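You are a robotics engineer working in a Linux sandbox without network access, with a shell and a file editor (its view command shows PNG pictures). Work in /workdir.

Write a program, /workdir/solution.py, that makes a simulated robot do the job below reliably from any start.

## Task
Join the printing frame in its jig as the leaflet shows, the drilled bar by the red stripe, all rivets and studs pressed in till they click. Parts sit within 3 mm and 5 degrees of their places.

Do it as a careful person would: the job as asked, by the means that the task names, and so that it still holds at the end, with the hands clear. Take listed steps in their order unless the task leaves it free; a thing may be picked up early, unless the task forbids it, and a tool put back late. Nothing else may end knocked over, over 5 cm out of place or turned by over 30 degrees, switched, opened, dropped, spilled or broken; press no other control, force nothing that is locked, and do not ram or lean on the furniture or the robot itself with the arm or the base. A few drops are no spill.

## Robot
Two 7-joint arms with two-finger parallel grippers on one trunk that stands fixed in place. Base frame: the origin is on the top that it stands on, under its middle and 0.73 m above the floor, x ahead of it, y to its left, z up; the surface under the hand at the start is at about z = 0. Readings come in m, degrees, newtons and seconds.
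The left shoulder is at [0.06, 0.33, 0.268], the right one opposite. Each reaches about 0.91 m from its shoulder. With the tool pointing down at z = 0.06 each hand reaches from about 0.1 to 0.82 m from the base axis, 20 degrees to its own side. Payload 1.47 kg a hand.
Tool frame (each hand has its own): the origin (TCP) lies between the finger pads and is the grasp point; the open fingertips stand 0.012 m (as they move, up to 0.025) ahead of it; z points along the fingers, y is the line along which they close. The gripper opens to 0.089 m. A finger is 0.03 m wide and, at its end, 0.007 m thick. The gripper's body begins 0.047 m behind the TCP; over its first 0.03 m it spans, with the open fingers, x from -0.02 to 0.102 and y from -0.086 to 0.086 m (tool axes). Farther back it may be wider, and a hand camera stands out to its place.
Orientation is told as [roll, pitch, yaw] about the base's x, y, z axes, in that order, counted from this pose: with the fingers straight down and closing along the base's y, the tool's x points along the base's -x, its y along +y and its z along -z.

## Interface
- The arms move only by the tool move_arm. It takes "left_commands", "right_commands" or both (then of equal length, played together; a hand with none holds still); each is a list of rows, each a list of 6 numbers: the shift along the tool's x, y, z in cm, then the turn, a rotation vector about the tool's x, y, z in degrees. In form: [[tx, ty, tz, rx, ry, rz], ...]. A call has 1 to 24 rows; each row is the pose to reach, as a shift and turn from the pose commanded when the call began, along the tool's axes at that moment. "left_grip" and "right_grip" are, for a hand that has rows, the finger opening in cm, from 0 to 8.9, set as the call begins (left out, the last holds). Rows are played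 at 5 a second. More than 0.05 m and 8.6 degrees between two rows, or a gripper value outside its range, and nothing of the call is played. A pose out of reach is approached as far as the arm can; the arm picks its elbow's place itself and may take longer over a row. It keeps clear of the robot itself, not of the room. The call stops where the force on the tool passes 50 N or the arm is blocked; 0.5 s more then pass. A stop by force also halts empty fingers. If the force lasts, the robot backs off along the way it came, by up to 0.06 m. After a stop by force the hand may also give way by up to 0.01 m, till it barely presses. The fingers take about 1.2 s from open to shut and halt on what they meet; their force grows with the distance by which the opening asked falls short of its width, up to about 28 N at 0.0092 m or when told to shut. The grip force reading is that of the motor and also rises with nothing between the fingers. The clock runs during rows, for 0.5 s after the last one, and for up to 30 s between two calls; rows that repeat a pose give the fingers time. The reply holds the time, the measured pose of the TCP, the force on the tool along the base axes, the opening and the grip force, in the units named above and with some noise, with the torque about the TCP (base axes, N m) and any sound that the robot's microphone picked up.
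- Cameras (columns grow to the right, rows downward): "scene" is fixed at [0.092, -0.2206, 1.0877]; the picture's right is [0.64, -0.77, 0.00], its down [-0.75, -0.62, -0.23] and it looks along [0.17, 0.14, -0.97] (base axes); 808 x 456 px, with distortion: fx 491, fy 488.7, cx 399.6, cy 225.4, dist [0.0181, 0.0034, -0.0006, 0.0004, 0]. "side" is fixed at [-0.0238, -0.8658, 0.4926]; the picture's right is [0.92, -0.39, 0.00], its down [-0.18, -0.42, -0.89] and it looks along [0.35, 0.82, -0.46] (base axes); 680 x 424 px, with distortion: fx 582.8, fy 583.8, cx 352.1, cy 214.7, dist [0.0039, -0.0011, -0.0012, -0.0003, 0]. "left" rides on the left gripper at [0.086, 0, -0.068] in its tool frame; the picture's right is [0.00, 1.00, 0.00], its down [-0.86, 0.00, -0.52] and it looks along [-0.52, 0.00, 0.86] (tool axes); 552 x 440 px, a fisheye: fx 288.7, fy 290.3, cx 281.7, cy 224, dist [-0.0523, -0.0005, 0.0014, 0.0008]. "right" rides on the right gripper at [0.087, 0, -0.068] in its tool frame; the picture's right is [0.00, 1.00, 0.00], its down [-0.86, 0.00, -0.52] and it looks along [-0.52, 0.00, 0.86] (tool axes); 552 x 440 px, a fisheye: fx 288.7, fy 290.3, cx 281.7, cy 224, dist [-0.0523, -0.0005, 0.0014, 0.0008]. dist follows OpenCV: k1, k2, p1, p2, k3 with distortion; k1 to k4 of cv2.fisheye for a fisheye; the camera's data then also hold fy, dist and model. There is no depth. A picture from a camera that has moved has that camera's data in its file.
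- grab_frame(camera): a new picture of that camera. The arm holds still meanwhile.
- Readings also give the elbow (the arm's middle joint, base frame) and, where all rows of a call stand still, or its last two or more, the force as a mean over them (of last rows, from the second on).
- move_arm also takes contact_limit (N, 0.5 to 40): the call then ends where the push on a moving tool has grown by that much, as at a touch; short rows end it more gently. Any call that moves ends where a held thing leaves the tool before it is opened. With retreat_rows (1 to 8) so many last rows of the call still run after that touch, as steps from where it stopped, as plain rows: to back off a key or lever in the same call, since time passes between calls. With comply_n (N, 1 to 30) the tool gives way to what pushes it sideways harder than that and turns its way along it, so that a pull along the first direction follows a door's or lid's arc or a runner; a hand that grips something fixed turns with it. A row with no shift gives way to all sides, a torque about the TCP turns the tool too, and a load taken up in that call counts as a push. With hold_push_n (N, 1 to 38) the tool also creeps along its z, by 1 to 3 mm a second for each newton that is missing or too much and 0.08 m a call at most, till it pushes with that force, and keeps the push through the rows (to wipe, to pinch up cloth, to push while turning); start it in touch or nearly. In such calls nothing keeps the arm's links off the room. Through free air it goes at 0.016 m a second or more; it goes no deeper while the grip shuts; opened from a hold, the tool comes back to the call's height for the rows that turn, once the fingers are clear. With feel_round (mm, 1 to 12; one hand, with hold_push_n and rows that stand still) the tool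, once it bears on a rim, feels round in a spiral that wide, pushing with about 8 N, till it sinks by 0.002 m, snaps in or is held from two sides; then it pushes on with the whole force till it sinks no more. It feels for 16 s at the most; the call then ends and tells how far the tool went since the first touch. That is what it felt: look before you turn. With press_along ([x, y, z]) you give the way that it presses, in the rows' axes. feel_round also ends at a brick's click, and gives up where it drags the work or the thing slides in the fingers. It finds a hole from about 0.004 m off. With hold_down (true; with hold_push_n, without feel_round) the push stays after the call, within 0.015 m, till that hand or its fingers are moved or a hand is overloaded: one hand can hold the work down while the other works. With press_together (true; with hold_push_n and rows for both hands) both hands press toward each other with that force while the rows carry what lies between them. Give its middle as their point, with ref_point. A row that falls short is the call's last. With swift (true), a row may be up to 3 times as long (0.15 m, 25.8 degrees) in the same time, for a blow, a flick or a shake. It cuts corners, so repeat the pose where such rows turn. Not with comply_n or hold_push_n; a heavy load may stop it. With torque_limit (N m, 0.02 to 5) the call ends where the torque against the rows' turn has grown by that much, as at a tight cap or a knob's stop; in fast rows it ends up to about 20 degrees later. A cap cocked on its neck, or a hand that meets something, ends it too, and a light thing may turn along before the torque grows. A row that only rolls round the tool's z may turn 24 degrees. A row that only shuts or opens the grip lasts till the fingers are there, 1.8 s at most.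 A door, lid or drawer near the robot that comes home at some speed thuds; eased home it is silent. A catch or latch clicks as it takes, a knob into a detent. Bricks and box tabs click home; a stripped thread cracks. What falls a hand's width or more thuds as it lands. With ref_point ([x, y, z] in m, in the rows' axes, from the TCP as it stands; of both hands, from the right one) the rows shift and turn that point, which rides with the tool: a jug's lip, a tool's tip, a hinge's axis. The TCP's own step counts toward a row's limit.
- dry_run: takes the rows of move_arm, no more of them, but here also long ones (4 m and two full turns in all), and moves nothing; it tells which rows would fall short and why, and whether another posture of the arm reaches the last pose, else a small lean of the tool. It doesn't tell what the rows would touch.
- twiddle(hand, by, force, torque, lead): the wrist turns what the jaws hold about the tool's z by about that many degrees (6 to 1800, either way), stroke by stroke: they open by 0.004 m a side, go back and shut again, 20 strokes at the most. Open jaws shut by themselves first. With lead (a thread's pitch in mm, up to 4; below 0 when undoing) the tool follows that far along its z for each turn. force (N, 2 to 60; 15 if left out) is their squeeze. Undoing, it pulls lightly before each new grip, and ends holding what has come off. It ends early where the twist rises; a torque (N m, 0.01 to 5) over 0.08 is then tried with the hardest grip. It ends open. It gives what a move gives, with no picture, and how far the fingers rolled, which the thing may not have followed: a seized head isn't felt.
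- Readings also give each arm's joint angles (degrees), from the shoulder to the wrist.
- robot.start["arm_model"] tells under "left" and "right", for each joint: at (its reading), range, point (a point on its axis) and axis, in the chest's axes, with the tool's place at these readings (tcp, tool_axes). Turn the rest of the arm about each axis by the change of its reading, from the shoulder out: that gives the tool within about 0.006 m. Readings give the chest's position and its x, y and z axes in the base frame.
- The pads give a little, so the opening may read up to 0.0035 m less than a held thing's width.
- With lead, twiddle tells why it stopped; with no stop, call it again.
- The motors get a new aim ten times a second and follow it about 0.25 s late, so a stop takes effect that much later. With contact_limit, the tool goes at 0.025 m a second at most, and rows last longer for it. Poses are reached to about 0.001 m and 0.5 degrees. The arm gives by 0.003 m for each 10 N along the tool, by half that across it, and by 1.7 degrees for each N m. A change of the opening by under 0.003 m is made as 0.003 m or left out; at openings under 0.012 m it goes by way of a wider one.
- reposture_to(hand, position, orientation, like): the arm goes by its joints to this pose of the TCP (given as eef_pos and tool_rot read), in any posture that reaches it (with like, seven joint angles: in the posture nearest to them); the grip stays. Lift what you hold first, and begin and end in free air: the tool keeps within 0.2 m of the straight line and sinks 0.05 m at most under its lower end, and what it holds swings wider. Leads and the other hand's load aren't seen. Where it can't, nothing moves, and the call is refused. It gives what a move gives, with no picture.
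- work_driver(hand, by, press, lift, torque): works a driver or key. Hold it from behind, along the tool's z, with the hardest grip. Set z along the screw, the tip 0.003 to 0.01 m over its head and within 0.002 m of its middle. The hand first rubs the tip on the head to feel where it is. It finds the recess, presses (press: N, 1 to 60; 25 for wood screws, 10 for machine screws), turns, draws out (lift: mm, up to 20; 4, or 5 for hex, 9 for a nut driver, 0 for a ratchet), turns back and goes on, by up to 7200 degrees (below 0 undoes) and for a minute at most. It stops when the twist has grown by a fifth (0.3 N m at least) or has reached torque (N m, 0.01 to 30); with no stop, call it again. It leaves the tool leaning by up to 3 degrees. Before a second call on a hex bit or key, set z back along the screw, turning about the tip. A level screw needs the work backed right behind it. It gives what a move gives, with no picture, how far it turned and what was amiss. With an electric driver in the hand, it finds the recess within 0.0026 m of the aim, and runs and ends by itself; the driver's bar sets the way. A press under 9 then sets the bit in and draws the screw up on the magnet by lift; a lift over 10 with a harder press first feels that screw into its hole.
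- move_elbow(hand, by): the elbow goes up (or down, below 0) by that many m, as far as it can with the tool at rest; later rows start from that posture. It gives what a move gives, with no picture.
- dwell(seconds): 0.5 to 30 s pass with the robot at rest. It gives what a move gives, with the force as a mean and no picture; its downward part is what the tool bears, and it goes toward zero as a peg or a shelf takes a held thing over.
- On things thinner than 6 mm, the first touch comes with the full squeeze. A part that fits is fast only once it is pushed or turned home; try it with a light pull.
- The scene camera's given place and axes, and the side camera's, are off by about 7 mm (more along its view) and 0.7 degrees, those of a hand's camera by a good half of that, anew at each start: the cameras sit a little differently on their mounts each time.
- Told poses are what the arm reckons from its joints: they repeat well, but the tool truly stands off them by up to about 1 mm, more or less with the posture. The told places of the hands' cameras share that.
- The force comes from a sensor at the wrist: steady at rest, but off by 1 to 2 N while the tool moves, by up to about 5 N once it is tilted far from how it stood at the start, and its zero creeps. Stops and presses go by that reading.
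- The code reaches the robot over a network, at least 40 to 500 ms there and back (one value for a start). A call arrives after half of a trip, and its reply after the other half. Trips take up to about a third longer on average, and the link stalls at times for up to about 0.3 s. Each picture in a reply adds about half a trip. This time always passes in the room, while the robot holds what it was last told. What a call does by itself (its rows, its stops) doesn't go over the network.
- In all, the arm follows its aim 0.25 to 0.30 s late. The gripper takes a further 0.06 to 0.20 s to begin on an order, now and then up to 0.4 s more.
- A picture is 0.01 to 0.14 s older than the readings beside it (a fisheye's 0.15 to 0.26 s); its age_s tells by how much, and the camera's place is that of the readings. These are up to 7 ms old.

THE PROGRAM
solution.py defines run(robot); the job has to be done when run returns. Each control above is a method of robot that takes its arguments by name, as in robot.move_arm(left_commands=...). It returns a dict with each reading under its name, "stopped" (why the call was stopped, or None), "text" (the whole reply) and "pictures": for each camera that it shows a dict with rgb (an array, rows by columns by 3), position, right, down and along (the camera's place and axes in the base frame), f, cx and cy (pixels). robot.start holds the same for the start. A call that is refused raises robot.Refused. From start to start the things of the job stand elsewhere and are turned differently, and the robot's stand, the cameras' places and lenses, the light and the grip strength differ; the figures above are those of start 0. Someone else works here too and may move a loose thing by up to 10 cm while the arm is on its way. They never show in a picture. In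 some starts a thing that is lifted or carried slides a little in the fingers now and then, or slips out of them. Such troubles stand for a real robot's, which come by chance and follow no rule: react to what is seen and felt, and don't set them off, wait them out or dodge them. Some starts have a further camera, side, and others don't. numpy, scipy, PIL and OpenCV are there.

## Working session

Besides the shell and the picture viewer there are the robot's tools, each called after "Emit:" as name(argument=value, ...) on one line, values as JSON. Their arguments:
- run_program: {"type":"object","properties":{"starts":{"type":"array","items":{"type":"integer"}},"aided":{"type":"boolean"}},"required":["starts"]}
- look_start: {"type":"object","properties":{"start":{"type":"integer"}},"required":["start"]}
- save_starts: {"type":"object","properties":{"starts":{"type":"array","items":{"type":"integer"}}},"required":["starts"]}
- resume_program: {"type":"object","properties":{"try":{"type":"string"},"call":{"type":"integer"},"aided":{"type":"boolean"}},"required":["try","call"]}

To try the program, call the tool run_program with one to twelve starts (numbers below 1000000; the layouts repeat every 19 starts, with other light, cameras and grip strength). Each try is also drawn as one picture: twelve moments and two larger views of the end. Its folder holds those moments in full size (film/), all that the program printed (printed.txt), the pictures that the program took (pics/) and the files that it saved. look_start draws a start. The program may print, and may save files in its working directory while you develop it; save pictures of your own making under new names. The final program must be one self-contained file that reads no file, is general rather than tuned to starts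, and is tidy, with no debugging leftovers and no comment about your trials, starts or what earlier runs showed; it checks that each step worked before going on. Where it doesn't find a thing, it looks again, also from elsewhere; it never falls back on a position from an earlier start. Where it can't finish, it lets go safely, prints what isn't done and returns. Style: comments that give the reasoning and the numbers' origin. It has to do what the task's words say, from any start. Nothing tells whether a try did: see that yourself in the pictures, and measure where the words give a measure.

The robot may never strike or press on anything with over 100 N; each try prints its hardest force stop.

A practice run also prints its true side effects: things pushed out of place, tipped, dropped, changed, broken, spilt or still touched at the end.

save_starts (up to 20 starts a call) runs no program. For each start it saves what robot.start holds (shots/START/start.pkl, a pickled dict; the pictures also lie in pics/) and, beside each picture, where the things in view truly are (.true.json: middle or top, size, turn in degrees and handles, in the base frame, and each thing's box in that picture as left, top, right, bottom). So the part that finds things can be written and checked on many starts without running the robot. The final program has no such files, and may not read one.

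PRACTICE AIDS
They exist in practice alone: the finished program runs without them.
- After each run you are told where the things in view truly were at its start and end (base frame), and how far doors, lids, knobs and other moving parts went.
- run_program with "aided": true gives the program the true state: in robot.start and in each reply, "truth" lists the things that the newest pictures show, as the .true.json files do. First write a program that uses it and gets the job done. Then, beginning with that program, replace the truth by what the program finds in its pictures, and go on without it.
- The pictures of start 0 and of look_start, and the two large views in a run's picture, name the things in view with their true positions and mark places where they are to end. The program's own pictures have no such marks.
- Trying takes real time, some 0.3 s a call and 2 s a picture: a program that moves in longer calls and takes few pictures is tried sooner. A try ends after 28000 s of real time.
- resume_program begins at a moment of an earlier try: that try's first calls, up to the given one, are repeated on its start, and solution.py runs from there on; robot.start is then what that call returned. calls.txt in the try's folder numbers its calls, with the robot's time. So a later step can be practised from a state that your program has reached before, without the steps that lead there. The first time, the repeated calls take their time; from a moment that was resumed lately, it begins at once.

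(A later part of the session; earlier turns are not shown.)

```bash
cd /workdir && ls && wc -l src/*.py && cat src/ff_grips.py
```

```text
dev
pics
runs
shots
solution.py
src
start0
v
    80 src/a_geom.py
    74 src/b_shapes.py
    86 src/bb_parts.py
   125 src/c_kin.py
   326 src/d_vision.py
   270 src/dd_find.py
   390 src/e_room.py
    61 src/f_scene.py
   140 src/ff_grips.py
   565 src/g_job.py
     9 src/z_run.py
  2126 total


# ---------------------------------------------------------------------------
# Ways to take a part, and to lay it down again
# ---------------------------------------------------------------------------

# The tool's pose, the opening before and after the fingers shut, and the part in the tool's frame.
Grip = collections.namedtuple("Grip", "T opening width load")

# Places between the pads: across the finger, and back from its tip.
PAD_PLACES = np.array([(x, 0, -depth) for x in np.arange(-13.5, 13.6, 1.5) for depth in np.arange(1.5, 13, 0.75)]) * MM
LEAST_FREE = 9 * MM  # of a held pin's shank must stand clear of the fingers, to go into its hole


def bar_grips(bar):
    """Ways to take a bar from above by two faces, as (cost, grip)."""
    along = bar.T[:3, 0]
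    up = unit(Z - (Z @ along) * along)
    # A bar that leans on something rolls square as the fingers shut.
    roll = max((0, 90, 180, 270), key=lambda roll: bar.T[:3, :3] @ rot(X, roll) @ Z @ up)
    level = pose(bar.position, np.column_stack([along, np.cross(up, along), up]) @ rot(X, -roll))
    width = 24 * MM if roll % 180 else 26 * MM
    # The camera sees 95 mm along the bar on its own side, so the grip is that near to an end.
    # The fingers cover the upper 16 mm; of a bar that has to be rolled over, only 10 mm.
    usual, rise = (0, 3 * MM) if roll else (half_length(bar) - 92 * MM, -4 * MM)
    for end, offset, pitch in itertools.product((1, -1), {usual, 0, -0.035, 0.055}, (0, 12, -12, 24, -24)):
        R = axes_from(-up, np.cross(-up, end * along)) @ rot(Y, pitch)
        tip = bar.position + end * offset * along
        tip[2] = max(tip[2] + rise, 12 * MM) + 15 * MM * abs(R[2, 0])  # the timber board is 9 mm thick
        T = pose(tip - fingertip(width) * R[:, 2], R)
        for opening, cost in ((0.044, 0), (0.035, 0.7)):
            yield cost + abs(pitch) / 12 + 1.5 * (offset != usual), Grip(T, opening, width, bar.at(inv(T) @ level))


def free_shank(shank, head, width, length):
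    """How far a pin's tip stands out from the fingers, with its head's middle at a point of the tool's frame."""
    corners = np.array([(x, 0, fingertip(width) - z) for x in (-15 * MM, 15 * MM) for z in (0, 0.04)])
    return length + HEAD_MIDDLE + head @ shank - (corners @ shank).max()


def across_head(shank, slants):
    """Tool axes that shut across a pin, as (cost, axes). A slant is the angle from fingers to shank."""
    if abs(shank[2]) > 0.9:
        closings = [(0, unit(np.cross(shank, rot(Z, yaw) @ X))) for yaw in range(0, 360, 30)]
    else:
        closings = [(abs(roll) / 12, side * rot(shank, roll) @ unit(np.cross(shank, Z)))
                    for side in (1, -1) for roll in (0, 20, -20)]
    for (cost, closing), slant in itertools.product(closings, slants):
        R = axes_from(rot(closing, slant) @ shank, closing)
        if R[2, 2] < -0.45:
            yield cost, R


def pin_holds(pin, to_insert):
    """Tool axes for a pin, as (cost, axes, width, the points that should lie between the pads)."""
    shank, (width, length) = -pin.T[:3, 2], pin_size(pin)
    head = apply(pin.T, np.outer(HEAD_MIDDLE + np.linspace(-4, 4, 9) * MM, Z))  # it touches along a line
    if to_insert:
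        for cost, R in across_head(shank, (0, 20, -20) if shank[2] < -0.9 else range(-66, 67, 11)):
            yield cost + (shank[2] < -0.9) * angle(R[:, 2], shank) / 25, R, width, head
        return
    # Only to lay it down elsewhere; a shank that points up is turned far by a slanting tool.
    for cost, R in across_head(shank, range(-180, 180, 15)):
        yield cost + abs(angle(R[:, 2], shank) - 80) / 30, R, width, head
    # Along a wall there is no room for a finger beside the head, but there is at the two ends.
    ends = apply(pin.T, np.outer([pin.solids[0].corners[:, 2].max(), -length], Z))
    if abs(shank[2]) < 0.75:
        for side, skew, share in itertools.product((1, -1), (0, 6, -6, 12, -12), (0, 0.5, 1)):
            closing = unit(rot(Z, skew) @ (shank * [1, 1, share]))
            if angle(closing, shank) < 18:
                R = axes_from(closing[2] * closing - Z, side * closing)
                yield 1 + angle(closing, shank) / 20, R, np.ptp(pin.corners() @ closing), ends


def pin_grips(pin, things, to_insert):
    """Ways to take a pin, as (cost, grip); with `to_insert` only those that leave its shank free."""
    near = [thing for thing in things if thing.gap(pin.position) < 0.06]
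    for cost, R, width, points in pin_holds(pin, to_insert):
        middle, places = points.mean(0), PAD_PLACES + fingertip(width) * Z
        on_pad = places[:, None] + (points - middle) @ R
        margin = np.minimum(15 * MM - np.abs(on_pad[..., 0]), fingertip(width) - on_pad[..., 2])
        hold = step(margin, 0.5 * MM, 4 * MM).mean(1)
        costs = np.where(hold > 0.57, 5 * (1 - hold) + np.abs(places[:, 0]) / 0.05, np.inf)
        if to_insert:
            free = free_shank(-pin.T[:3, 2] @ R, places, *pin_size(pin))
            costs += np.where(free > LEAST_FREE, np.maximum(14 * MM - free, 0) / (3 * MM), np.inf)
        usable = np.flatnonzero(np.isfinite(costs))
        for play, extra in ((11 * MM, 0), (6 * MM, 1)) if len(usable) else ():
            swept = np.vstack([hand_shape(width + play).fingers, hand_shape(width).fingers])
            fingers = middle + (swept - places[usable, None]) @ R.T
            room = np.minimum(fingers[..., 2].min(1), room_around(fingers, 0, near, 4 * MM))
            total = np.where(room > 1.1 * MM, costs[usable] + np.maximum(2 * MM - room, 0) / MM, np.inf)
            if np.isfinite(total.min()):
                T = pose(middle - R @ places[usable[total.argmin()]], R)
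                yield cost + extra + total.min(), Grip(T, width + play, width, pin.at(inv(T) @ pin.T))


def bar_rests(load, jig):
    """Tool poses that put a held bar on the jig's plate, as (cost, pose), but for their height.

    The hand can roll by 55 degrees there. That is 12 degrees past the bar's balance, so a bar that
    lay on its side or its back settles a quarter turn nearer to upright.
    """
    for x, y, yaw, roll in itertools.product((0, 15, -15), (0, 30, -30), (0, 180), (0, 35, -35, 125, -125)):
        T = jig.T @ seat(x, y, 0, yaw) @ pose(axes=rot(X, roll)) @ inv(load.T)
        if T[2, 2] < -0.5:
            yield abs(roll) / 10 + np.hypot(x, y) / 60, T


def pin_rests(load, near, things):
    """Tool poses that put a held pin on a free spot of the table, as (cost, pose), but for their height."""
    spots = grid(((0.22, 0.56), (-0.54, 0.48)), 0.005, 0.03).reshape(-1, 3)
    room = room_around(spots[:, None], 0, [FIXTURES, *things], 0.09)
    on_timber = np.linalg.norm(spots[:, :2] - LAID_OUT["bars"], axis=1) < 0.24
    costs = (0.09 - room) / 0.02 + np.linalg.norm(spots - near, axis=1) / 0.15 + 5 * on_timber
    # A pin that lies on the table has its shank 12 degrees down; it topples into that from near by.
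    for k, yaw, rise in itertools.product(np.argsort(costs)[:12:4], range(0, 360, 60), (-12, 0, 20, 35, -35, -55)):
        R = axes_from(rot(Z, yaw) @ rot(Y, -rise) @ X, -Z) @ axes_from(-load.T[:3, 2], Z - 0.02 * X).T
        if R[2, 2] < -0.5:
            yield costs[k] + abs(rise + 12) / 15, pose(spots[k] - R @ load.position, R)


def pin_drags(pin, things):
    """Ways to draw a pin clear with the shut fingertips on its top, as (cost, tool pose, shift)."""
    corners, axis = pin.corners(), apply(pin.T, np.outer([HEAD_MIDDLE, -pin_size(pin)[1]], Z))
    spots = grid([(at - 0.08, at + 0.08) for at in pin.position[:2]], corners[:, 2].min() + 4 * MM).reshape(-1, 3)
    walls = spots[room_around(spots[:, None], 0, [FIXTURES, *things]) < 0]

    def gain(way):
        passing = axis[:, None] + np.outer((0.2, 0.5, 1), way)
        room = np.linalg.norm((passing[:, :, None] - walls)[..., :2], axis=3).min(2, initial=0.04)
        return room.sum() - 0.1 * np.linalg.norm((pin.position + way)[:2] - LAID_OUT["pins"])

    way = max((0.03 * rot(Z, yaw) @ X for yaw in range(0, 360, 15)), key=gain)
    top = corners[corners[:, 2].argmax()] + fingertip(0) * Z
    # A pin that rolls falls behind, so as much of the fingertips as may be should trail it.
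    for yaw, x, y in itertools.product(range(0, 360, 15), (-10, -5, 0, 5, 10), (-3.5, 0, 3.5)):
        T = looking_down(top, yaw) @ pose((x * MM, y * MM, 0))
        if hand_room(shifted(T, way), hand_shape(0), things) > 1 * MM:
            yield (T[:3, 3] - top) @ unit(way) / (8 * MM) - abs(T[:3, 0] @ unit(way)) + 2, T, way
```

```bash
cd /workdir && sed -n 1,420p src/g_job.py
```

```text
# ---------------------------------------------------------------------------
# The job
# ---------------------------------------------------------------------------

ATTEMPTS = 16  # at one step, before the job is given up

# How far things may seem off from close by; that takes in the arm's own error in the posture.
SEEN_CLOSE = np.array([3 * MM, 3 * MM, 1.5 * MM, 0.006, 0.006, 0.02])
BAR_BELOW = np.array([5 * MM, 5 * MM, 1 * MM, 0.015, 0.015, 0.03])
PIN_BELOW = np.array([2 * MM, 2 * MM, 0.3 * MM, 0.001, 0.001, 0.01])
BAR_IN_HAND = np.array([4 * MM, 0.3 * MM, 3 * MM, 0.005, 0.08, 0.005])
PIN_IN_HAND = np.array([1 * MM, 0.3 * MM, 0.7 * MM, 0.01, 0.03, 0.01])
BAR_IN_JIG = np.array([1 * MM, 3 * MM, HELD, HELD, HELD, 0.03])
PIN_IN_HOLE = np.array([0.5 * MM, 0.5 * MM, 4 * MM, 0.02, 0.02, 0.001])


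class Job:
    def __init__(self, robot):
        self.scene = Scene()
        self.left, self.right = self.arms = [Arm(robot, name, self.scene) for name in ("left", "right")]
        self.left.other, self.right.other = self.right, self.left
        self.done = set()
        self.attempts = collections.Counter()
        self.misses = 0  # grasps that have failed in a row
        self.leads = []  # places to look at again, where a part was lost or laid down
        self.bearings = {}  # the pictures by which each arm's camera was calibrated
        self.in_doubt = False  # whether the jig and what is in it have to be looked over
        self.closed_up = False

    def undone(self):
        return [name for name in STEPS if name not in self.done]

    def work(self):
        """Goes through the steps. After trouble it backs off, looks again and carries on from what it sees."""
        while True:
            name = (self.undone() + ["last look"])[0]
            self.attempts[name] += 1
            if self.attempts[name] > ATTEMPTS:
                return
            checkpoint(self, name)
            try:
                for arm in self.arms:
                    arm.back_off()
                self.get_bearings()
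                if self.in_doubt or name not in STEPS:
                    self.look_over()
                if not self.undone():
                    return
                self.do_step(self.undone()[0])
            except Trouble as trouble:
                print("%s: %s" % (name, trouble))
                note('TROUBLE', trouble)
                self.leads += trouble.places
                self.in_doubt = True

    def do_step(self, name):
        scene, kind = self.scene, STEPS[name][0]
        if name not in scene.built:
            arm = self.holder()
            if arm is None:
                self.make_ready(name)
                arm = self.fetch(name)
            if arm is None:
                return
            arm.tries += 1
            plan = arm.load.kind == kind and arm.tries < 3 and self.plan_set(arm, arm.load, name)
            if not plan:
                return self.lay_down(arm)
            (self.set_bar if kind in BARS else self.set_pin)(arm, name, *plan[1])
        if kind in PINS:
            self.press_pin(name)
        self.done.add(name)

    def finish(self):
        """Lays down what is still held, and takes both hands away."""
        for arm in self.arms:
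            for action in (Arm.back_off, self.lay_down, Arm.park):
                try:
                    if arm.load or action != self.lay_down:
                        action(arm)
                except Trouble as trouble:
                    print("at the end: %s" % trouble)

    def holder(self):
        return next((arm for arm in self.arms if arm.load), None)

    def use(self, arm):
        if not arm.other.parked():
            arm.other.park()
        return arm

    def arms_for(self, point):
        """Both arms, the one on the point's side first."""
        return self.arms if point[1] > 0 else self.arms[::-1]

    # -- finding

    def find_jig(self, arm, distance, pitches):
        """Finds the jig, wherever it has got to, and returns the pictures of it."""
        scene, turn = self.scene, 11 * sum(self.attempts.values()) - 11
        for y in (None, 0, -0.2, 0.2):
            rough = scene.jig if y is None else find_jig(arm.inspect(np.array([0.33, y, 0]), 0.38, [20], turn))
            if rough:
                views = arm.inspect(rough.position, distance, pitches, turn)
                jig = find_jig(views)
                if jig:
                    scene.move_jig(jig)
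                    return views
        raise Trouble("the jig isn't to be seen")

    def get_bearings(self):
        """Learns from the jig how each hand's camera sits, and finds the leaflet in the same pictures."""
        scene = self.scene
        for arm in self.arms:
            if arm.name not in self.bearings:
                views = self.find_jig(self.use(arm), 0.31, (20, -15, 20, 0, 20))
                calibrate(arm.camera, views, scene.jig)
                self.bearings[arm.name] = views
                if len(self.bearings) == 2:
                    scene.leaflet = find_leaflet(sum(self.bearings.values(), [])) or BACK_OF_TABLE

    def look_over(self):
        """Measures the jig and the parts in it anew. What isn't in its place has to be done again."""
        scene = self.scene
        views = self.find_jig(self.holder() or self.use(self.busiest()), 0.3, (5, 5, 5))
        fastened = any(STEPS[name][0] in PINS for name in self.done)
        for name in list(scene.built):
            # What has clicked in doesn't come out again.
            if not self.sight_built(views, scene.jig.T, name) and not (fastened and name in self.done):
                self.leads.append(scene.built.pop(name).position)
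                self.done.discard(name)
                self.closed_up = False
        self.in_doubt = False

    def busiest(self):
        return self.right if self.left.parked() else self.left

    def survey(self, spot, kind, turn):
        """Looks at the table round a spot from four sides, for bars or for pins."""
        scene, radius = self.scene, 0.22
        spot = np.r_[np.clip(spot[:2], (0.2, -0.5), (0.5, 0.45)), 0.02]
        views = self.use(self.arms_for(spot)[0]).inspect(spot, 0.32, (0, 0, 0, 0), turn)
        if kind in BARS:
            scene.forget(BARS, spot, radius)
            count = sum(max(scene.missing(other), 0) for other in BARS)
            scene.loose += find_bars(views, scene.things(), spot, radius, max(count, 1))
        else:
            board = find_board(views)
            if board and np.linalg.norm(board.position - spot) < radius + 0.05:
                scene.board = board
            self.find_pins(views, spot, radius)
        note('survey', np.round(spot, 2), [(t.kind, tw(t.T)) for t in scene.loose])

    def find_pins(self, views, spot, radius):
        """The pins round a spot, in place of those known there: first the standing ones, then the surest."""
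        scene = self.scene
        scene.forget(PINS, spot, radius)
        holes = apply(scene.board.T, np.array(BOARD_HOLES) * MM) if scene.board else []
        pins = pins_in_holes(views, [at for at in holes if np.abs(at - spot)[:2].max() < radius], scene.things())
        for kind in PINS:
            # Something else may have been taken for a pin, so one more than is missing is looked for.
            while sum(pin.kind == kind for pin in pins) <= scene.missing(kind):
                pin = loose_pin(views, kind, scene.things() + pins, spot, radius)
                if pin is None:
                    break
                pins.append(pin)
        scene.loose = pins + scene.loose
        return pins

    def seek(self, kind, turn):
        """Looks where parts were lost, and then farther and farther off till one of this kind is known."""
        home = np.array(LAID_OUT["bars" if kind in BARS else "pins"])
        last = self.leads[-1][:2] if self.leads else home
        spots = [home] + sorted(np.array(ELSEWHERE), key=lambda spot: np.linalg.norm(spot - last))
        while self.leads or not any(part.kind == kind for part in self.scene.loose):
            if not self.leads and not spots:
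                raise Trouble("no %s is to be seen" % kind)
            spot = self.leads.pop() if self.leads else spots.pop(0)
            self.leads = [lead for lead in self.leads if np.linalg.norm(lead[:2] - spot[:2]) > 0.08]
            self.survey(spot, kind, turn)

    def inspect_pin(self, arm, pin, turn):
        """The pin, measured from close by and from three sides, as are its neighbours."""
        scene = self.scene
        views = self.use(arm).inspect(pin.position, 0.18, (-12, -12, -12), turn)
        if scene.board and scene.board.gap(pin.position) < 0.06:
            board, share = best_fit([scene.board], views, SEEN_CLOSE, (8, 5, 3), scene.things(but=scene.board))
            note('board', tw(inv(scene.board.T) @ board.T), 'support %.2f' % share)
            if share < 0.45:
                scene.board = None
                scene.forget(PINS, board.position, 0.2)
                raise Trouble("the rivets' board isn't where it was", board.position)
            scene.board = board
        found = [other for other in self.find_pins(views, pin.position, 0.045) if other.kind == pin.kind]
        if not found:
            raise Trouble("a %s isn't where it was" % pin.kind, *[pin.position] * (scene.missing(pin.kind) > 0))
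        found = min(found, key=lambda other: np.linalg.norm(other.position - pin.position))
        note('pin', tw(pin.T)[:3], '->', tw(found.T)[:3], np.round(-found.T[:3, 2], 2), np.round(pin_evidence(found, views, scene.things(but=found)), 2))
        return found

    def sight_jig(self, view):
        """The jig's pose as the arm has to take it in the posture of this view."""
        scene = self.scene
        jig, share = best_fit([scene.jig], [view], SEEN_CLOSE, (8, 5, 3, 3), scene.things(but=scene.jig))
        note('jig', tw(inv(scene.jig.T) @ jig.T), 'support %.2f' % share)
        if share < 0.4:
            raise Trouble("the jig isn't where it was")
        return jig.T

    def sight_built(self, views, jig, name):
        """Whether views that show the jig at the pose `jig` show a part in its place; it is measured if so."""
        scene = self.scene
        part, place, change = scene.built[name], jig @ STEPS[name][1], jig @ inv(scene.jig.T)
        others = [thing.at(change @ thing.T) for thing in scene.things(but=part)]
        local = inv(place) @ change @ part.T
        if part.kind in BARS:
            # Only long bars can have slid inward; lengthwise the stops leave 1.3 mm of play.
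            local[0, 3], inward = 0, -np.sign(STEPS[name][1][1, 3]) * Y
            guesses = [part.at(place @ shifted(local, by * MM * inward)) for by in (0, 7, 14)]
            seen, share = best_fit(guesses, views, BAR_IN_JIG, (6, 4, 3), others, place[:3, :3], 0.6)
            local = inv(place) @ seen.T
            local[0, 3] = np.clip(local[0, 3], -1.3 * MM, 1.3 * MM)
        else:
            guesses = [part.at(shifted(place, by * MM * Z)) for by in (1, 7, 13)]
            seen, share = best_fit(guesses, views, PIN_IN_HOLE, (6, 4, 3), others, enough=0.5)
            local = inv(place) @ seen.T
        note('built', name, tw(inv(place) @ seen.T), 'support %.2f' % share)
        there = share > (0.5 if part.kind in BARS else 0.22)
        if there:
            scene.built[name] = part.at(scene.place(name) @ local)
        return there

    def sight_hole(self, view, name):
        """The mouth of the hole for a pin, as the arm has to take it in the posture of this view."""
        scene = self.scene
        jig, place, holes = self.sight_jig(view), scene.place(name), []
        for other, bar in list(scene.built.items()):
            if bar.kind in BARS and min(bar.gap(place[:3, 3] - np.outer([6 * MM, 18 * MM], Z))) < 0:
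                self.sight_built([view], jig, other)
                marks = apply(scene.built[other].T, [solid.middle for solid in bar.solids if solid.marking])
                holes.append(marks[np.linalg.norm(marks - place[:3, 3], axis=1).argmin()])
        # At a corner the pin has to pass the holes of two bars.
        place[:2, 3] = np.mean(holes, axis=0)[:2]
        note('hole', np.round(apply(inv(scene.place(name)), holes) / MM, 1).tolist())
        return jig @ inv(scene.jig.T) @ place

    def sight_load(self, arm):
        """Measures how the held part sits in the fingers, and returns the picture."""
        view, load = arm.look(), arm.load
        view.held = []
        if load.kind in BARS:
            slides = [(0, 0, 0), (0, 0, 5), (0, 0, -5), (0, 6, 0), (8, 0, 0), (-8, 0, 0), (0, 0, 11), (0, 0, -11)]
            spread, reaches, enough, least = BAR_IN_HAND, (14, 8, 5, 3, 3), 0.6, 0.4
        else:
            slides = [(0, 0, 0), (3, 0, 0), (-3, 0, 0), (0, 3, 0)]
            spread, reaches, enough, least = PIN_IN_HAND, (8, 5, 3, 3), 0.4, 0.15
        pad = pose(fingertip(arm.opening) * Z - 8 * MM * Z)  # a part slides on the pads, and pivots there
        guesses = [load.at(view.tool @ pad @ pose((x * MM, 0, z * MM), rot(Y, turn)) @ inv(pad) @ load.T)
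                   for x, z, turn in slides]
        seen, share = best_fit(guesses, [view], spread, reaches, self.scene.things(), view.tool[:3, :3], enough)
        note('in hand', np.round((apply(inv(view.tool), seen.position) - load.position) / MM, 1), tw(inv(view.tool) @ seen.T @ inv(load.T))[3:], 'support %.2f' % share)
        if share < least:
            raise Trouble("the %s has shifted in the fingers" % load.kind)
        arm.load, view.held = seen.at(inv(view.tool) @ seen.T), [seen]
        return view

    # -- taking parts

    def plan_set(self, arm, load, name, start=None):
        """For putting in a held part: (cost, (its pose at its place as it is let go, postures)), or None."""
        things, place = self.scene.things(), self.scene.place(name)
        if load.kind in BARS:
            opening, lift, ways = 0.038, 0.07, [upright(0, 0, 0, yaw) for yaw in (0, 180)]
        else:
            width, length = pin_size(load)
            free = free_shank(-load.T[:3, 2], apply(load.T, HEAD_MIDDLE * Z), width, length)
            if free < LEAST_FREE - 1.5 * MM or abs(load.T[1, 2]) > 0.2:
                return None
            out = max(length - free + 1.5 * MM, 2.5 * MM)  # the last 2 mm are left to the press
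            opening, lift, ways = width + 10 * MM, 0.05, [upright(0, 0, out, yaw) for yaw in range(0, 360, 20)]

        def planner(way):
            T = place @ way @ inv(load.T)
            plan = T[2, 2] < -0.3 and arm.plan_reach(T, opening, things, lift, start)
            return plan and (plan[0], (plan[0], (way, plan[1])))

        best = cheapest((0, None, lambda way=way: planner(way)) for way in ways)

    def plan_take(self, arm, choices, name=None):
        """The best of some (cost, grip, part), as ((grip, part), postures), or None.

        With a step's name, the grip must also serve to put the part in.
        """
        onward = {}

        def planner(grip, part):
            take = arm.plan_reach(grip.T, grip.opening, self.scene.things(but=part), 0.07)
            if not take or name is None:
                return take
            # The way on depends on little but how the part sits in the hand.
            key = tuple(np.round(grip.load.T[:3, 2], 2)) + tuple(np.round(grip.load.position / 0.02))
            if key not in onward:
                onward[key] = self.plan_set(arm, grip.load, name, take[1][0])
            return onward[key] and (take[0] + onward[key][0], take[1])

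        # After grasps that failed, chance has a say, so that the same one isn't tried over and over.
        chance = np.random.default_rng(self.misses)
        return cheapest((cost + chance.uniform(0, 2 * max(self.misses - 1, 0)), (grip, part),
                         lambda way=(grip, part): planner(*way)) for cost, grip, part in choices)

    def fetch(self, name):
        """Takes a part for a step, to put it in or else to lay it down better. Returns the arm that has it."""
        scene, kind, turn = self.scene, STEPS[name][0], 11 * self.attempts[name] - 11
        self.seek(kind, turn)
        parts = [part for part in scene.loose if part.kind == kind]
        for arm in self.arms_for(parts[0].position):
            self.use(arm)
            if kind in BARS:
                direct = rough = [(cost, grip, bar) for bar in parts for cost, grip in bar_grips(bar)]
            else:
                parts = [self.inspect_pin(arm, parts[0], turn)]
                pin, others = parts[0], scene.things(but=parts[0])
                direct, rough = (((cost, grip, pin) for cost, grip in pin_grips(pin, others, to_insert))
                                 for to_insert in (True, False))
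                # The slope of a pin that leans with its shank up can't be measured well enough.
                direct = direct if pin.T[2, 2] > 0.1 else ()
            best = self.plan_take(arm, direct, name) or self.plan_take(arm, rough)
            if kind in PINS and (not best or self.misses > 2) and self.drag(arm, pin):
                return None
            if best:
                return self.take(arm, *best[0], best[1])
        scene.loose = [part for part in scene.loose if part is not parts[0]] + parts[:1]
        raise Trouble("there is no way to take a %s" % kind)

    def take(self, arm, grip, part, postures):
        scene, others, is_bar = self.scene, self.scene.things(but=part), part.kind in BARS
        note('take', part.kind, tw(grip.load.T)[:3], np.round(-grip.load.T[:3, 2], 2), 'opening %.1f' % (grip.opening / MM), 'tool', np.round(grip.T[:3, 2], 2))
        arm.set_opening(grip.opening)
        arm.travel(postures[0])
        scene.loose = [other for other in scene.loose if other is not part]
        self.misses += 1
        with losing(part.position):
            if not is_bar:
                arm.ease(shifted(grip.T, 0.04 * Z))
            spread, reaches = (BAR_BELOW, (10, 6, 4, 3)) if is_bar else (PIN_BELOW, (8, 5, 3, 3))
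            seen, share = best_fit([part], [arm.look()], spread, reaches, others)
            note('below', np.round((seen.position - part.position) / MM, 1), tw(seen.T @ inv(part.T))[3:], 'support %.2f' % share)
            if share < (0.5 if is_bar else 0.3):
                raise Trouble("the %s isn't where it was" % part.kind)
            turn = Rotation.from_matrix((seen.T @ inv(part.T))[:3, :3]).as_rotvec(degrees=True)[2]
            T = upright(*seen.position[:2], 0, turn) @ shifted(grip.T, -part.position * [1, 1, 0])
            arm.ease(shifted(T, 0.028 * Z))
            # A touch on the last 2 mm is the table, which is a little nearer than it looked.
            if arm.feel(T, 1.5 * MM) and arm.T[2, 3] > T[2, 3] + 2 * MM:
                raise Trouble("the fingers met something on their way to the %s" % part.kind)
            arm.set_opening(0)
            note('width %.1f of %.1f' % (arm.opening / MM, grip.width / MM))
            if not -4 * MM < arm.opening - grip.width < 2.5 * MM:
                arm.set_opening(grip.opening)
                raise Trouble("the fingers missed the %s" % part.kind)
        off = (inv(arm.T) @ T)[:3, 3] * [1, 0, 1]
        arm.load, arm.tries, self.misses = grip.load.at(shifted(grip.load.T, off)), 0, 0
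        arm.ease(shifted(T, 0.025 * Z), 30)
        arm.move(shifted(T, 0.07 * Z))
        return arm

    def drag(self, arm, pin):
        """Draws a pin out of a spot that is too tight for the fingers. Returns whether there was a way."""
        scene, others = self.scene, self.scene.things(but=pin)
        best = cheapest((cost, (T, way), lambda T=T: arm.plan_reach(T, 0, others, 0.06))
                        for cost, T, way in pin_drags(pin, others))
        if not best:
            return False
        (T, way), postures = best
        note('drag', tw(T)[:3], np.round(way / MM), np.round(T[:3, 0], 2))
        arm.set_opening(0)
        arm.travel(postures[0])
        scene.loose, self.misses = [other for other in scene.loose if other is not pin], 0
        with losing(pin.position):
            arm.ease(shifted(T, 0.012 * Z))
            if not arm.feel(shifted(T, -3 * MM * Z), 0.6 * MM, 2):
                raise Trouble("the %s isn't where it was" % pin.kind)
        arm.line(shifted(arm.aim, -1.2 * MM * Z))  # 4 N, as the arm gives
        arm.feel(shifted(arm.aim, way), 1.5 * MM, 10)
        scene.loose.insert(0, pin.at(shifted(pin.T, way / 2)))
        arm.move(shifted(arm.aim, 0.06 * Z))
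        return True

    def lay_down(self, arm):
        """Lays the held part on a free spot, turned toward the way in which it is best taken."""
        scene, load, things = self.scene, arm.load, self.scene.things()
        opening = arm.opening + (4 * MM if load.kind in BARS else 8 * MM)
        hand, part = hand_shape(opening).points, apply(load.T, skin(load.solids, 10 * MM))
        if load.kind in BARS:
            floor, rests = PLATE * MM, bar_rests(load, scene.jig)
        else:
            floor, rests = 0, pin_rests(load, arm.T[:3, 3] * [1, 1, 0], things)
        options = []
        for cost, T in rests:
            hand_low, part_low = (apply(T, points)[:, 2].min() for points in (hand, part))
            T = shifted(T, (floor - min(hand_low - 1.2 * MM, part_low)) * Z)
            if room_around(apply(T, part) + 8 * MM * Z, 0, things) > 6 * MM:
                fall = max(part_low - hand_low + 1.2 * MM, 0)
                options.append((cost + fall / (4 * MM), (T, fall), lambda T=T: arm.plan_reach(T, opening, things, 0.06)))
        best = cheapest(options)
        if not best:
            raise Trouble("there is no room to lay down the %s" % load.kind)
        (T, fall), postures = best
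        note('lay down', tw(T @ load.T)[:3], np.round(-(T @ load.T)[:3, 2], 2), 'fall %.1f' % (fall / MM), 'tool', np.round(T[:3, 2], 2))
        arm.travel(postures[0])
        arm.ease(shifted(T, 0.02 * Z))
        arm.feel(shifted(T, -2.5 * MM * Z) if fall == 0 else T, 1 * MM)
        note('at', (arm.T[2, 3] - T[2, 3]) / MM)
        lying = arm.let_go(opening)
        if load.kind in BARS:
            self.leads.append(lying.position)
        else:
```

```bash
cd /workdir && sed -n 420,570p src/g_job.py; cat src/z_run.py; cat src/f_scene.py
```

```text
        else:
            scene.loose.insert(0, lying)
        arm.feel(arm.aim @ pose(-0.02 * Z), 2 * MM, 10)
        arm.move(shifted(arm.aim, 0.05 * Z))

    # -- putting parts in

    def make_ready(self, name):
        """Brings the long bars to where the next part needs them."""
        scene, kind = self.scene, STEPS[name][0]
        if kind == "short bar" and self.attempts[name] > 1:
            for other in LONG_BARS:
                ends = apply(inv(scene.jig.T) @ scene.built[other].T, [0.117 * X, -0.117 * X])
                inward = abs(STEPS[other][1][1, 3]) - np.abs(ends[:, 1]).min()
                if inward > 0:
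                    self.shove(other, inward + 1.3 * MM)
        # With the plain bar slid toward the drilled one, the frame's 3.2 mm of play is gone, and
        # the laps' holes are in line.
        if kind in PINS and not self.closed_up:
            self.shove("plain long bar", -3.2 * MM)
            self.closed_up = True

    def shove(self, name, outward):
        """Slides a long bar outward or inward with one of the open fingers, till it bears on something."""
        scene, bar = self.scene, self.scene.built[name]
        for arm in self.arms:
            self.use(arm)
            best = cheapest((cost, grip.T, lambda T=grip.T: arm.plan_reach(T, 0.04, scene.things(), 0.07))
                            for cost, grip in bar_grips(bar))
            if best:
                break
        else:
            raise Trouble("there is no way to slide the %s" % name)
        T, postures = best
        arm.set_opening(0.04)
        arm.travel(postures[0])
        T = self.sight_jig(arm.look()) @ inv(scene.jig.T) @ T
        way = scene.jig.T[:3, 1] * np.sign(outward * STEPS[name][1][1, 3])
        if arm.feel(T, 3 * MM, 4):
            raise Trouble("the fingers met something beside the %s" % name)
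        # The finger starts 7 mm from the bar; 2 mm more make sure of the touch.
        arm.feel(shifted(T, (9 * MM + abs(outward)) * way), 0.6 * MM)
        note('shoved', (arm.T[:3, 3] - T[:3, 3]) @ way / MM)
        arm.move(shifted(arm.aim, -6 * MM * way))
        arm.move(shifted(arm.aim, 0.07 * Z))
        scene.built[name] = bar.at(shifted(bar.T, (abs(outward) - 1 * MM) * way))
        view = arm.look()
        self.sight_built([view], self.sight_jig(view), name)

    def set_bar(self, arm, name, way, postures):
        scene, short = self.scene, arm.load.kind == "short bar"
        local = STEPS[name][1] @ way
        outward, along = unit(local[:3, 3] * [1, 1, 0]), local[:3, 0]
        arm.travel(postures[0])
        jig = self.sight_jig(self.sight_load(arm))
        # A short bar has the long ones' square shoulders on its inner side, and the stops' lead-in
        # on the outer. If it lands on something all the same, the next try is a little to the side.
        for out, aside in ((1, 0), (1.7, 1), (1.7, -1), (0, 0)):
            aim = shifted(local, (out * (1 if short else 0.3) * outward + aside * along) * MM)
            arm.ease(shifted(jig @ aim @ inv(arm.load.T), 0.032 * Z))
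            jig = self.sight_jig(self.sight_load(arm))
            T = jig @ aim @ inv(arm.load.T)
            if hand_room(T, hand_shape(0.038), scene.things()) < 0 or T[2, 2] > -0.8:
                raise Trouble("the %s has slid too far in the fingers" % name)
            arm.ease(shifted(T, 0.027 * Z))
            arm.feel(shifted(T, -3.5 * MM * Z), limit=5)
            note('down', tw(inv(jig @ local) @ arm.T @ arm.load.T))
            if arm.T[2, 3] < T[2, 3] + 2.5 * MM:
                break
            arm.ease(shifted(arm.aim, 0.015 * Z))
        else:
            raise Trouble("the %s doesn't go down into its place" % name)
        # Long bars are slid out against their stops, which leaves the short ones 1.9 mm of play.
        slide = 0.2 * MM if short else 3 * MM
        arm.feel(jig @ shifted(local, slide * outward + 0.5 * MM * Z) @ inv(arm.load.T), 0.4 * MM)
        note('slid', tw(inv(jig @ local) @ arm.T @ arm.load.T))
        scene.built[name] = arm.let_go(0.038).at(scene.jig.T @ shifted(local, min(slide, 1.3 * MM) * outward))
        arm.ease(shifted(T, 0.025 * Z))
        arm.move(shifted(T, 0.07 * Z))
        view = arm.look()
        there = self.sight_built([view], self.sight_jig(view), name)
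        if not there or apart(scene.built[name].T, scene.jig.T @ local)[0] > 4 * MM:
            raise Trouble("the %s doesn't seem to lie in its place" % name)

    def set_pin(self, arm, name, way, postures):
        scene, (width, length) = self.scene, pin_size(arm.load)
        depth = length - way[2, 3]
        arm.travel(postures[0])
        arm.ease(shifted(scene.place(name) @ way @ inv(arm.load.T), (depth + 12 * MM) * Z))
        hole = self.sight_hole(self.sight_load(arm), name)
        T = hole @ way @ inv(arm.load.T)
        # The tapered tip finds the hole from 2 mm off. The camera can hardly tell how the pin leans
        # between the pads, so further tries go mostly along them.
        sideways = T[:3, 1] * MM
        along = np.cross(Z, sideways)
        for x, y in ((0, 0), (2.4, 0), (-2.4, 0), (0, 2), (0, -2), (4.8, 0), (-4.8, 0), (7.2, 0), (-7.2, 0)):
            U = shifted(T, x * along + y * sideways)
            arm.ease(shifted(U, (depth + 4 * MM) * Z))
            arm.feel(U, 0.8 * MM)
            sunk = depth - (arm.T[2, 3] - U[2, 3])
            note('tip', (x, y), 'sunk %.1f of %.1f' % (sunk / MM, depth / MM))
            if sunk > min(6 * MM, depth - 1 * MM):
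                break
            arm.ease(shifted(U, (depth + 4 * MM) * Z))
        else:
            self.closed_up = False
            raise Trouble("the %s doesn't find its hole" % name)
        scene.built[name] = arm.let_go(width + 10 * MM).at(scene.place(name))
        arm.ease(shifted(U, 0.02 * Z))
        arm.move(shifted(U, 0.05 * Z))
        view = arm.look()
        if not self.sight_built([view], self.sight_jig(view), name):
            raise Trouble("the %s doesn't seem to stand in its hole" % name)

    def press_pin(self, name):
        """Presses a pin home with the tips of the shut fingers."""
        scene, pin = self.scene, self.scene.built[name]
        height = (pin.solids[0].corners[:, 2].max() + fingertip(0)) * Z
        for arm in (self.busiest(), self.busiest().other):
            self.use(arm)
            poses = [looking_down(scene.place(name)[:3, 3] + height, yaw) for yaw in range(0, 360, 30)]
            best = cheapest((0, T, lambda T=T: arm.plan_reach(T, 0, scene.things(but=pin), 0.06)) for T in poses)
            if best:
                break
        else:
            raise Trouble("there is no way to press the %s" % name)
        T, postures = best
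        arm.set_opening(0)
        arm.travel(postures[0])
        T = pose(self.sight_hole(arm.look(), name)[:3, 3] + height, T[:3, :3])
        arm.ease(shifted(T, 0.022 * Z))
        if not arm.feel(shifted(T, -3 * MM * Z)):
            del scene.built[name]
            raise Trouble("the %s isn't in its hole" % name, T[:3, 3])
        note('touch', np.round((arm.T[:3, 3] - T[:3, 3]) / MM, 1))
        # A pin stands 1.6 mm proud till it clicks in, which takes up to about 35 N.
        for force in (20, 38, 38):
            arm.line(arm.aim, rest=8, hold_push_n=force)
            clicked, proud = re.search(r"heard:.*(snap|click)", arm.reply["text"]), arm.T[2, 3] - T[2, 3]
            note('pressed', force, bool(clicked), np.round((arm.T[:3, 3] - T[:3, 3]) / MM, 1), arm.force)
            if clicked:
                break
        arm.move(shifted(arm.aim, 0.07 * Z))
        if not clicked and proud > 0.7 * MM:
            raise Trouble("the %s doesn't click in" % name)
        scene.built[name] = pin.at(scene.place(name))


def run(robot):
    job = Job(robot)
    try:
        job.work()
    finally:
        job.finish()
        print("Not done: " + ", ".join(job.undone()) if job.undone() else "The frame is joined.")


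# ---------------------------------------------------------------------------
# What is where
# ---------------------------------------------------------------------------

def seat(x, y, z, yaw=0):
    return upright(x * MM, y * MM, z * MM, yaw)


# The leaflet's steps in their order: the kind of part, and its place in the jig's frame.
STEPS = {
    "drilled long bar": ("drilled bar", seat(0, 92, 24)),
    "plain long bar": ("plain bar", seat(0, -92, 24)),
    "first short bar": ("short bar", seat(117, 0, 24, 90)),
    "second short bar": ("short bar", seat(-117, 0, 24, 90)),
    "first rivet": ("rivet", seat(117, 92, 36)),
    "second rivet": ("rivet", seat(-117, -92, 36)),
    "third rivet": ("rivet", seat(-117, 92, 36)),
    "fourth rivet": ("rivet", seat(117, -92, 36)),
    "first stud": ("stud", seat(50, 92, 36)),
    "second stud": ("stud", seat(-50, 92, 36))}
LONG_BARS = list(STEPS)[:2]

# The bars are laid out on the left and the pins on the right; what isn't there is sought all over.
LAID_OUT = {"bars": (0.32, 0.28), "pins": (0.33, -0.34)}
ELSEWHERE = list(itertools.product((0.24, 0.44), (-0.45, -0.15, 0.13, 0.4)))

# Till the leaflet has been seen, the arms keep out of all the room that it could take up.
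BACK_OF_TABLE = Thing("leaflet", [Solid([(x, y, z) for x, z in ((450, 0), (590, 270), (740, 270), (740, 0))
                                         for y in (-380, 300)], "paper")], np.eye(4))


class Scene:
    """The things that have been found, in the base frame."""

    def __init__(self):
        self.jig = self.board = None
        self.leaflet = BACK_OF_TABLE
        self.loose = []  # parts that lie about
        self.built = {}  # parts in the jig, by their step

    def things(self, but=None):
        everything = [self.jig, self.board, self.leaflet, *self.built.values(), *self.loose]
        return [thing for thing in everything if thing is not None and thing is not but]

    def place(self, name):
        return self.jig.T @ STEPS[name][1]

    def move_jig(self, jig):
        self.built = {name: part.at(jig.T @ inv(self.jig.T) @ part.T) for name, part in self.built.items()}
        self.jig = jig

    def missing(self, kind):
        """How many parts of this kind are still needed and haven't been found."""
        needed = sum(STEPS[name][0] == kind for name in STEPS if name not in self.built)
        return needed - sum(part.kind == kind for part in self.loose)

    def forget(self, kinds, spot, radius):
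        self.loose = [part for part in self.loose
                      if part.kind not in kinds or np.abs(part.position - spot)[:2].max() > radius]
```

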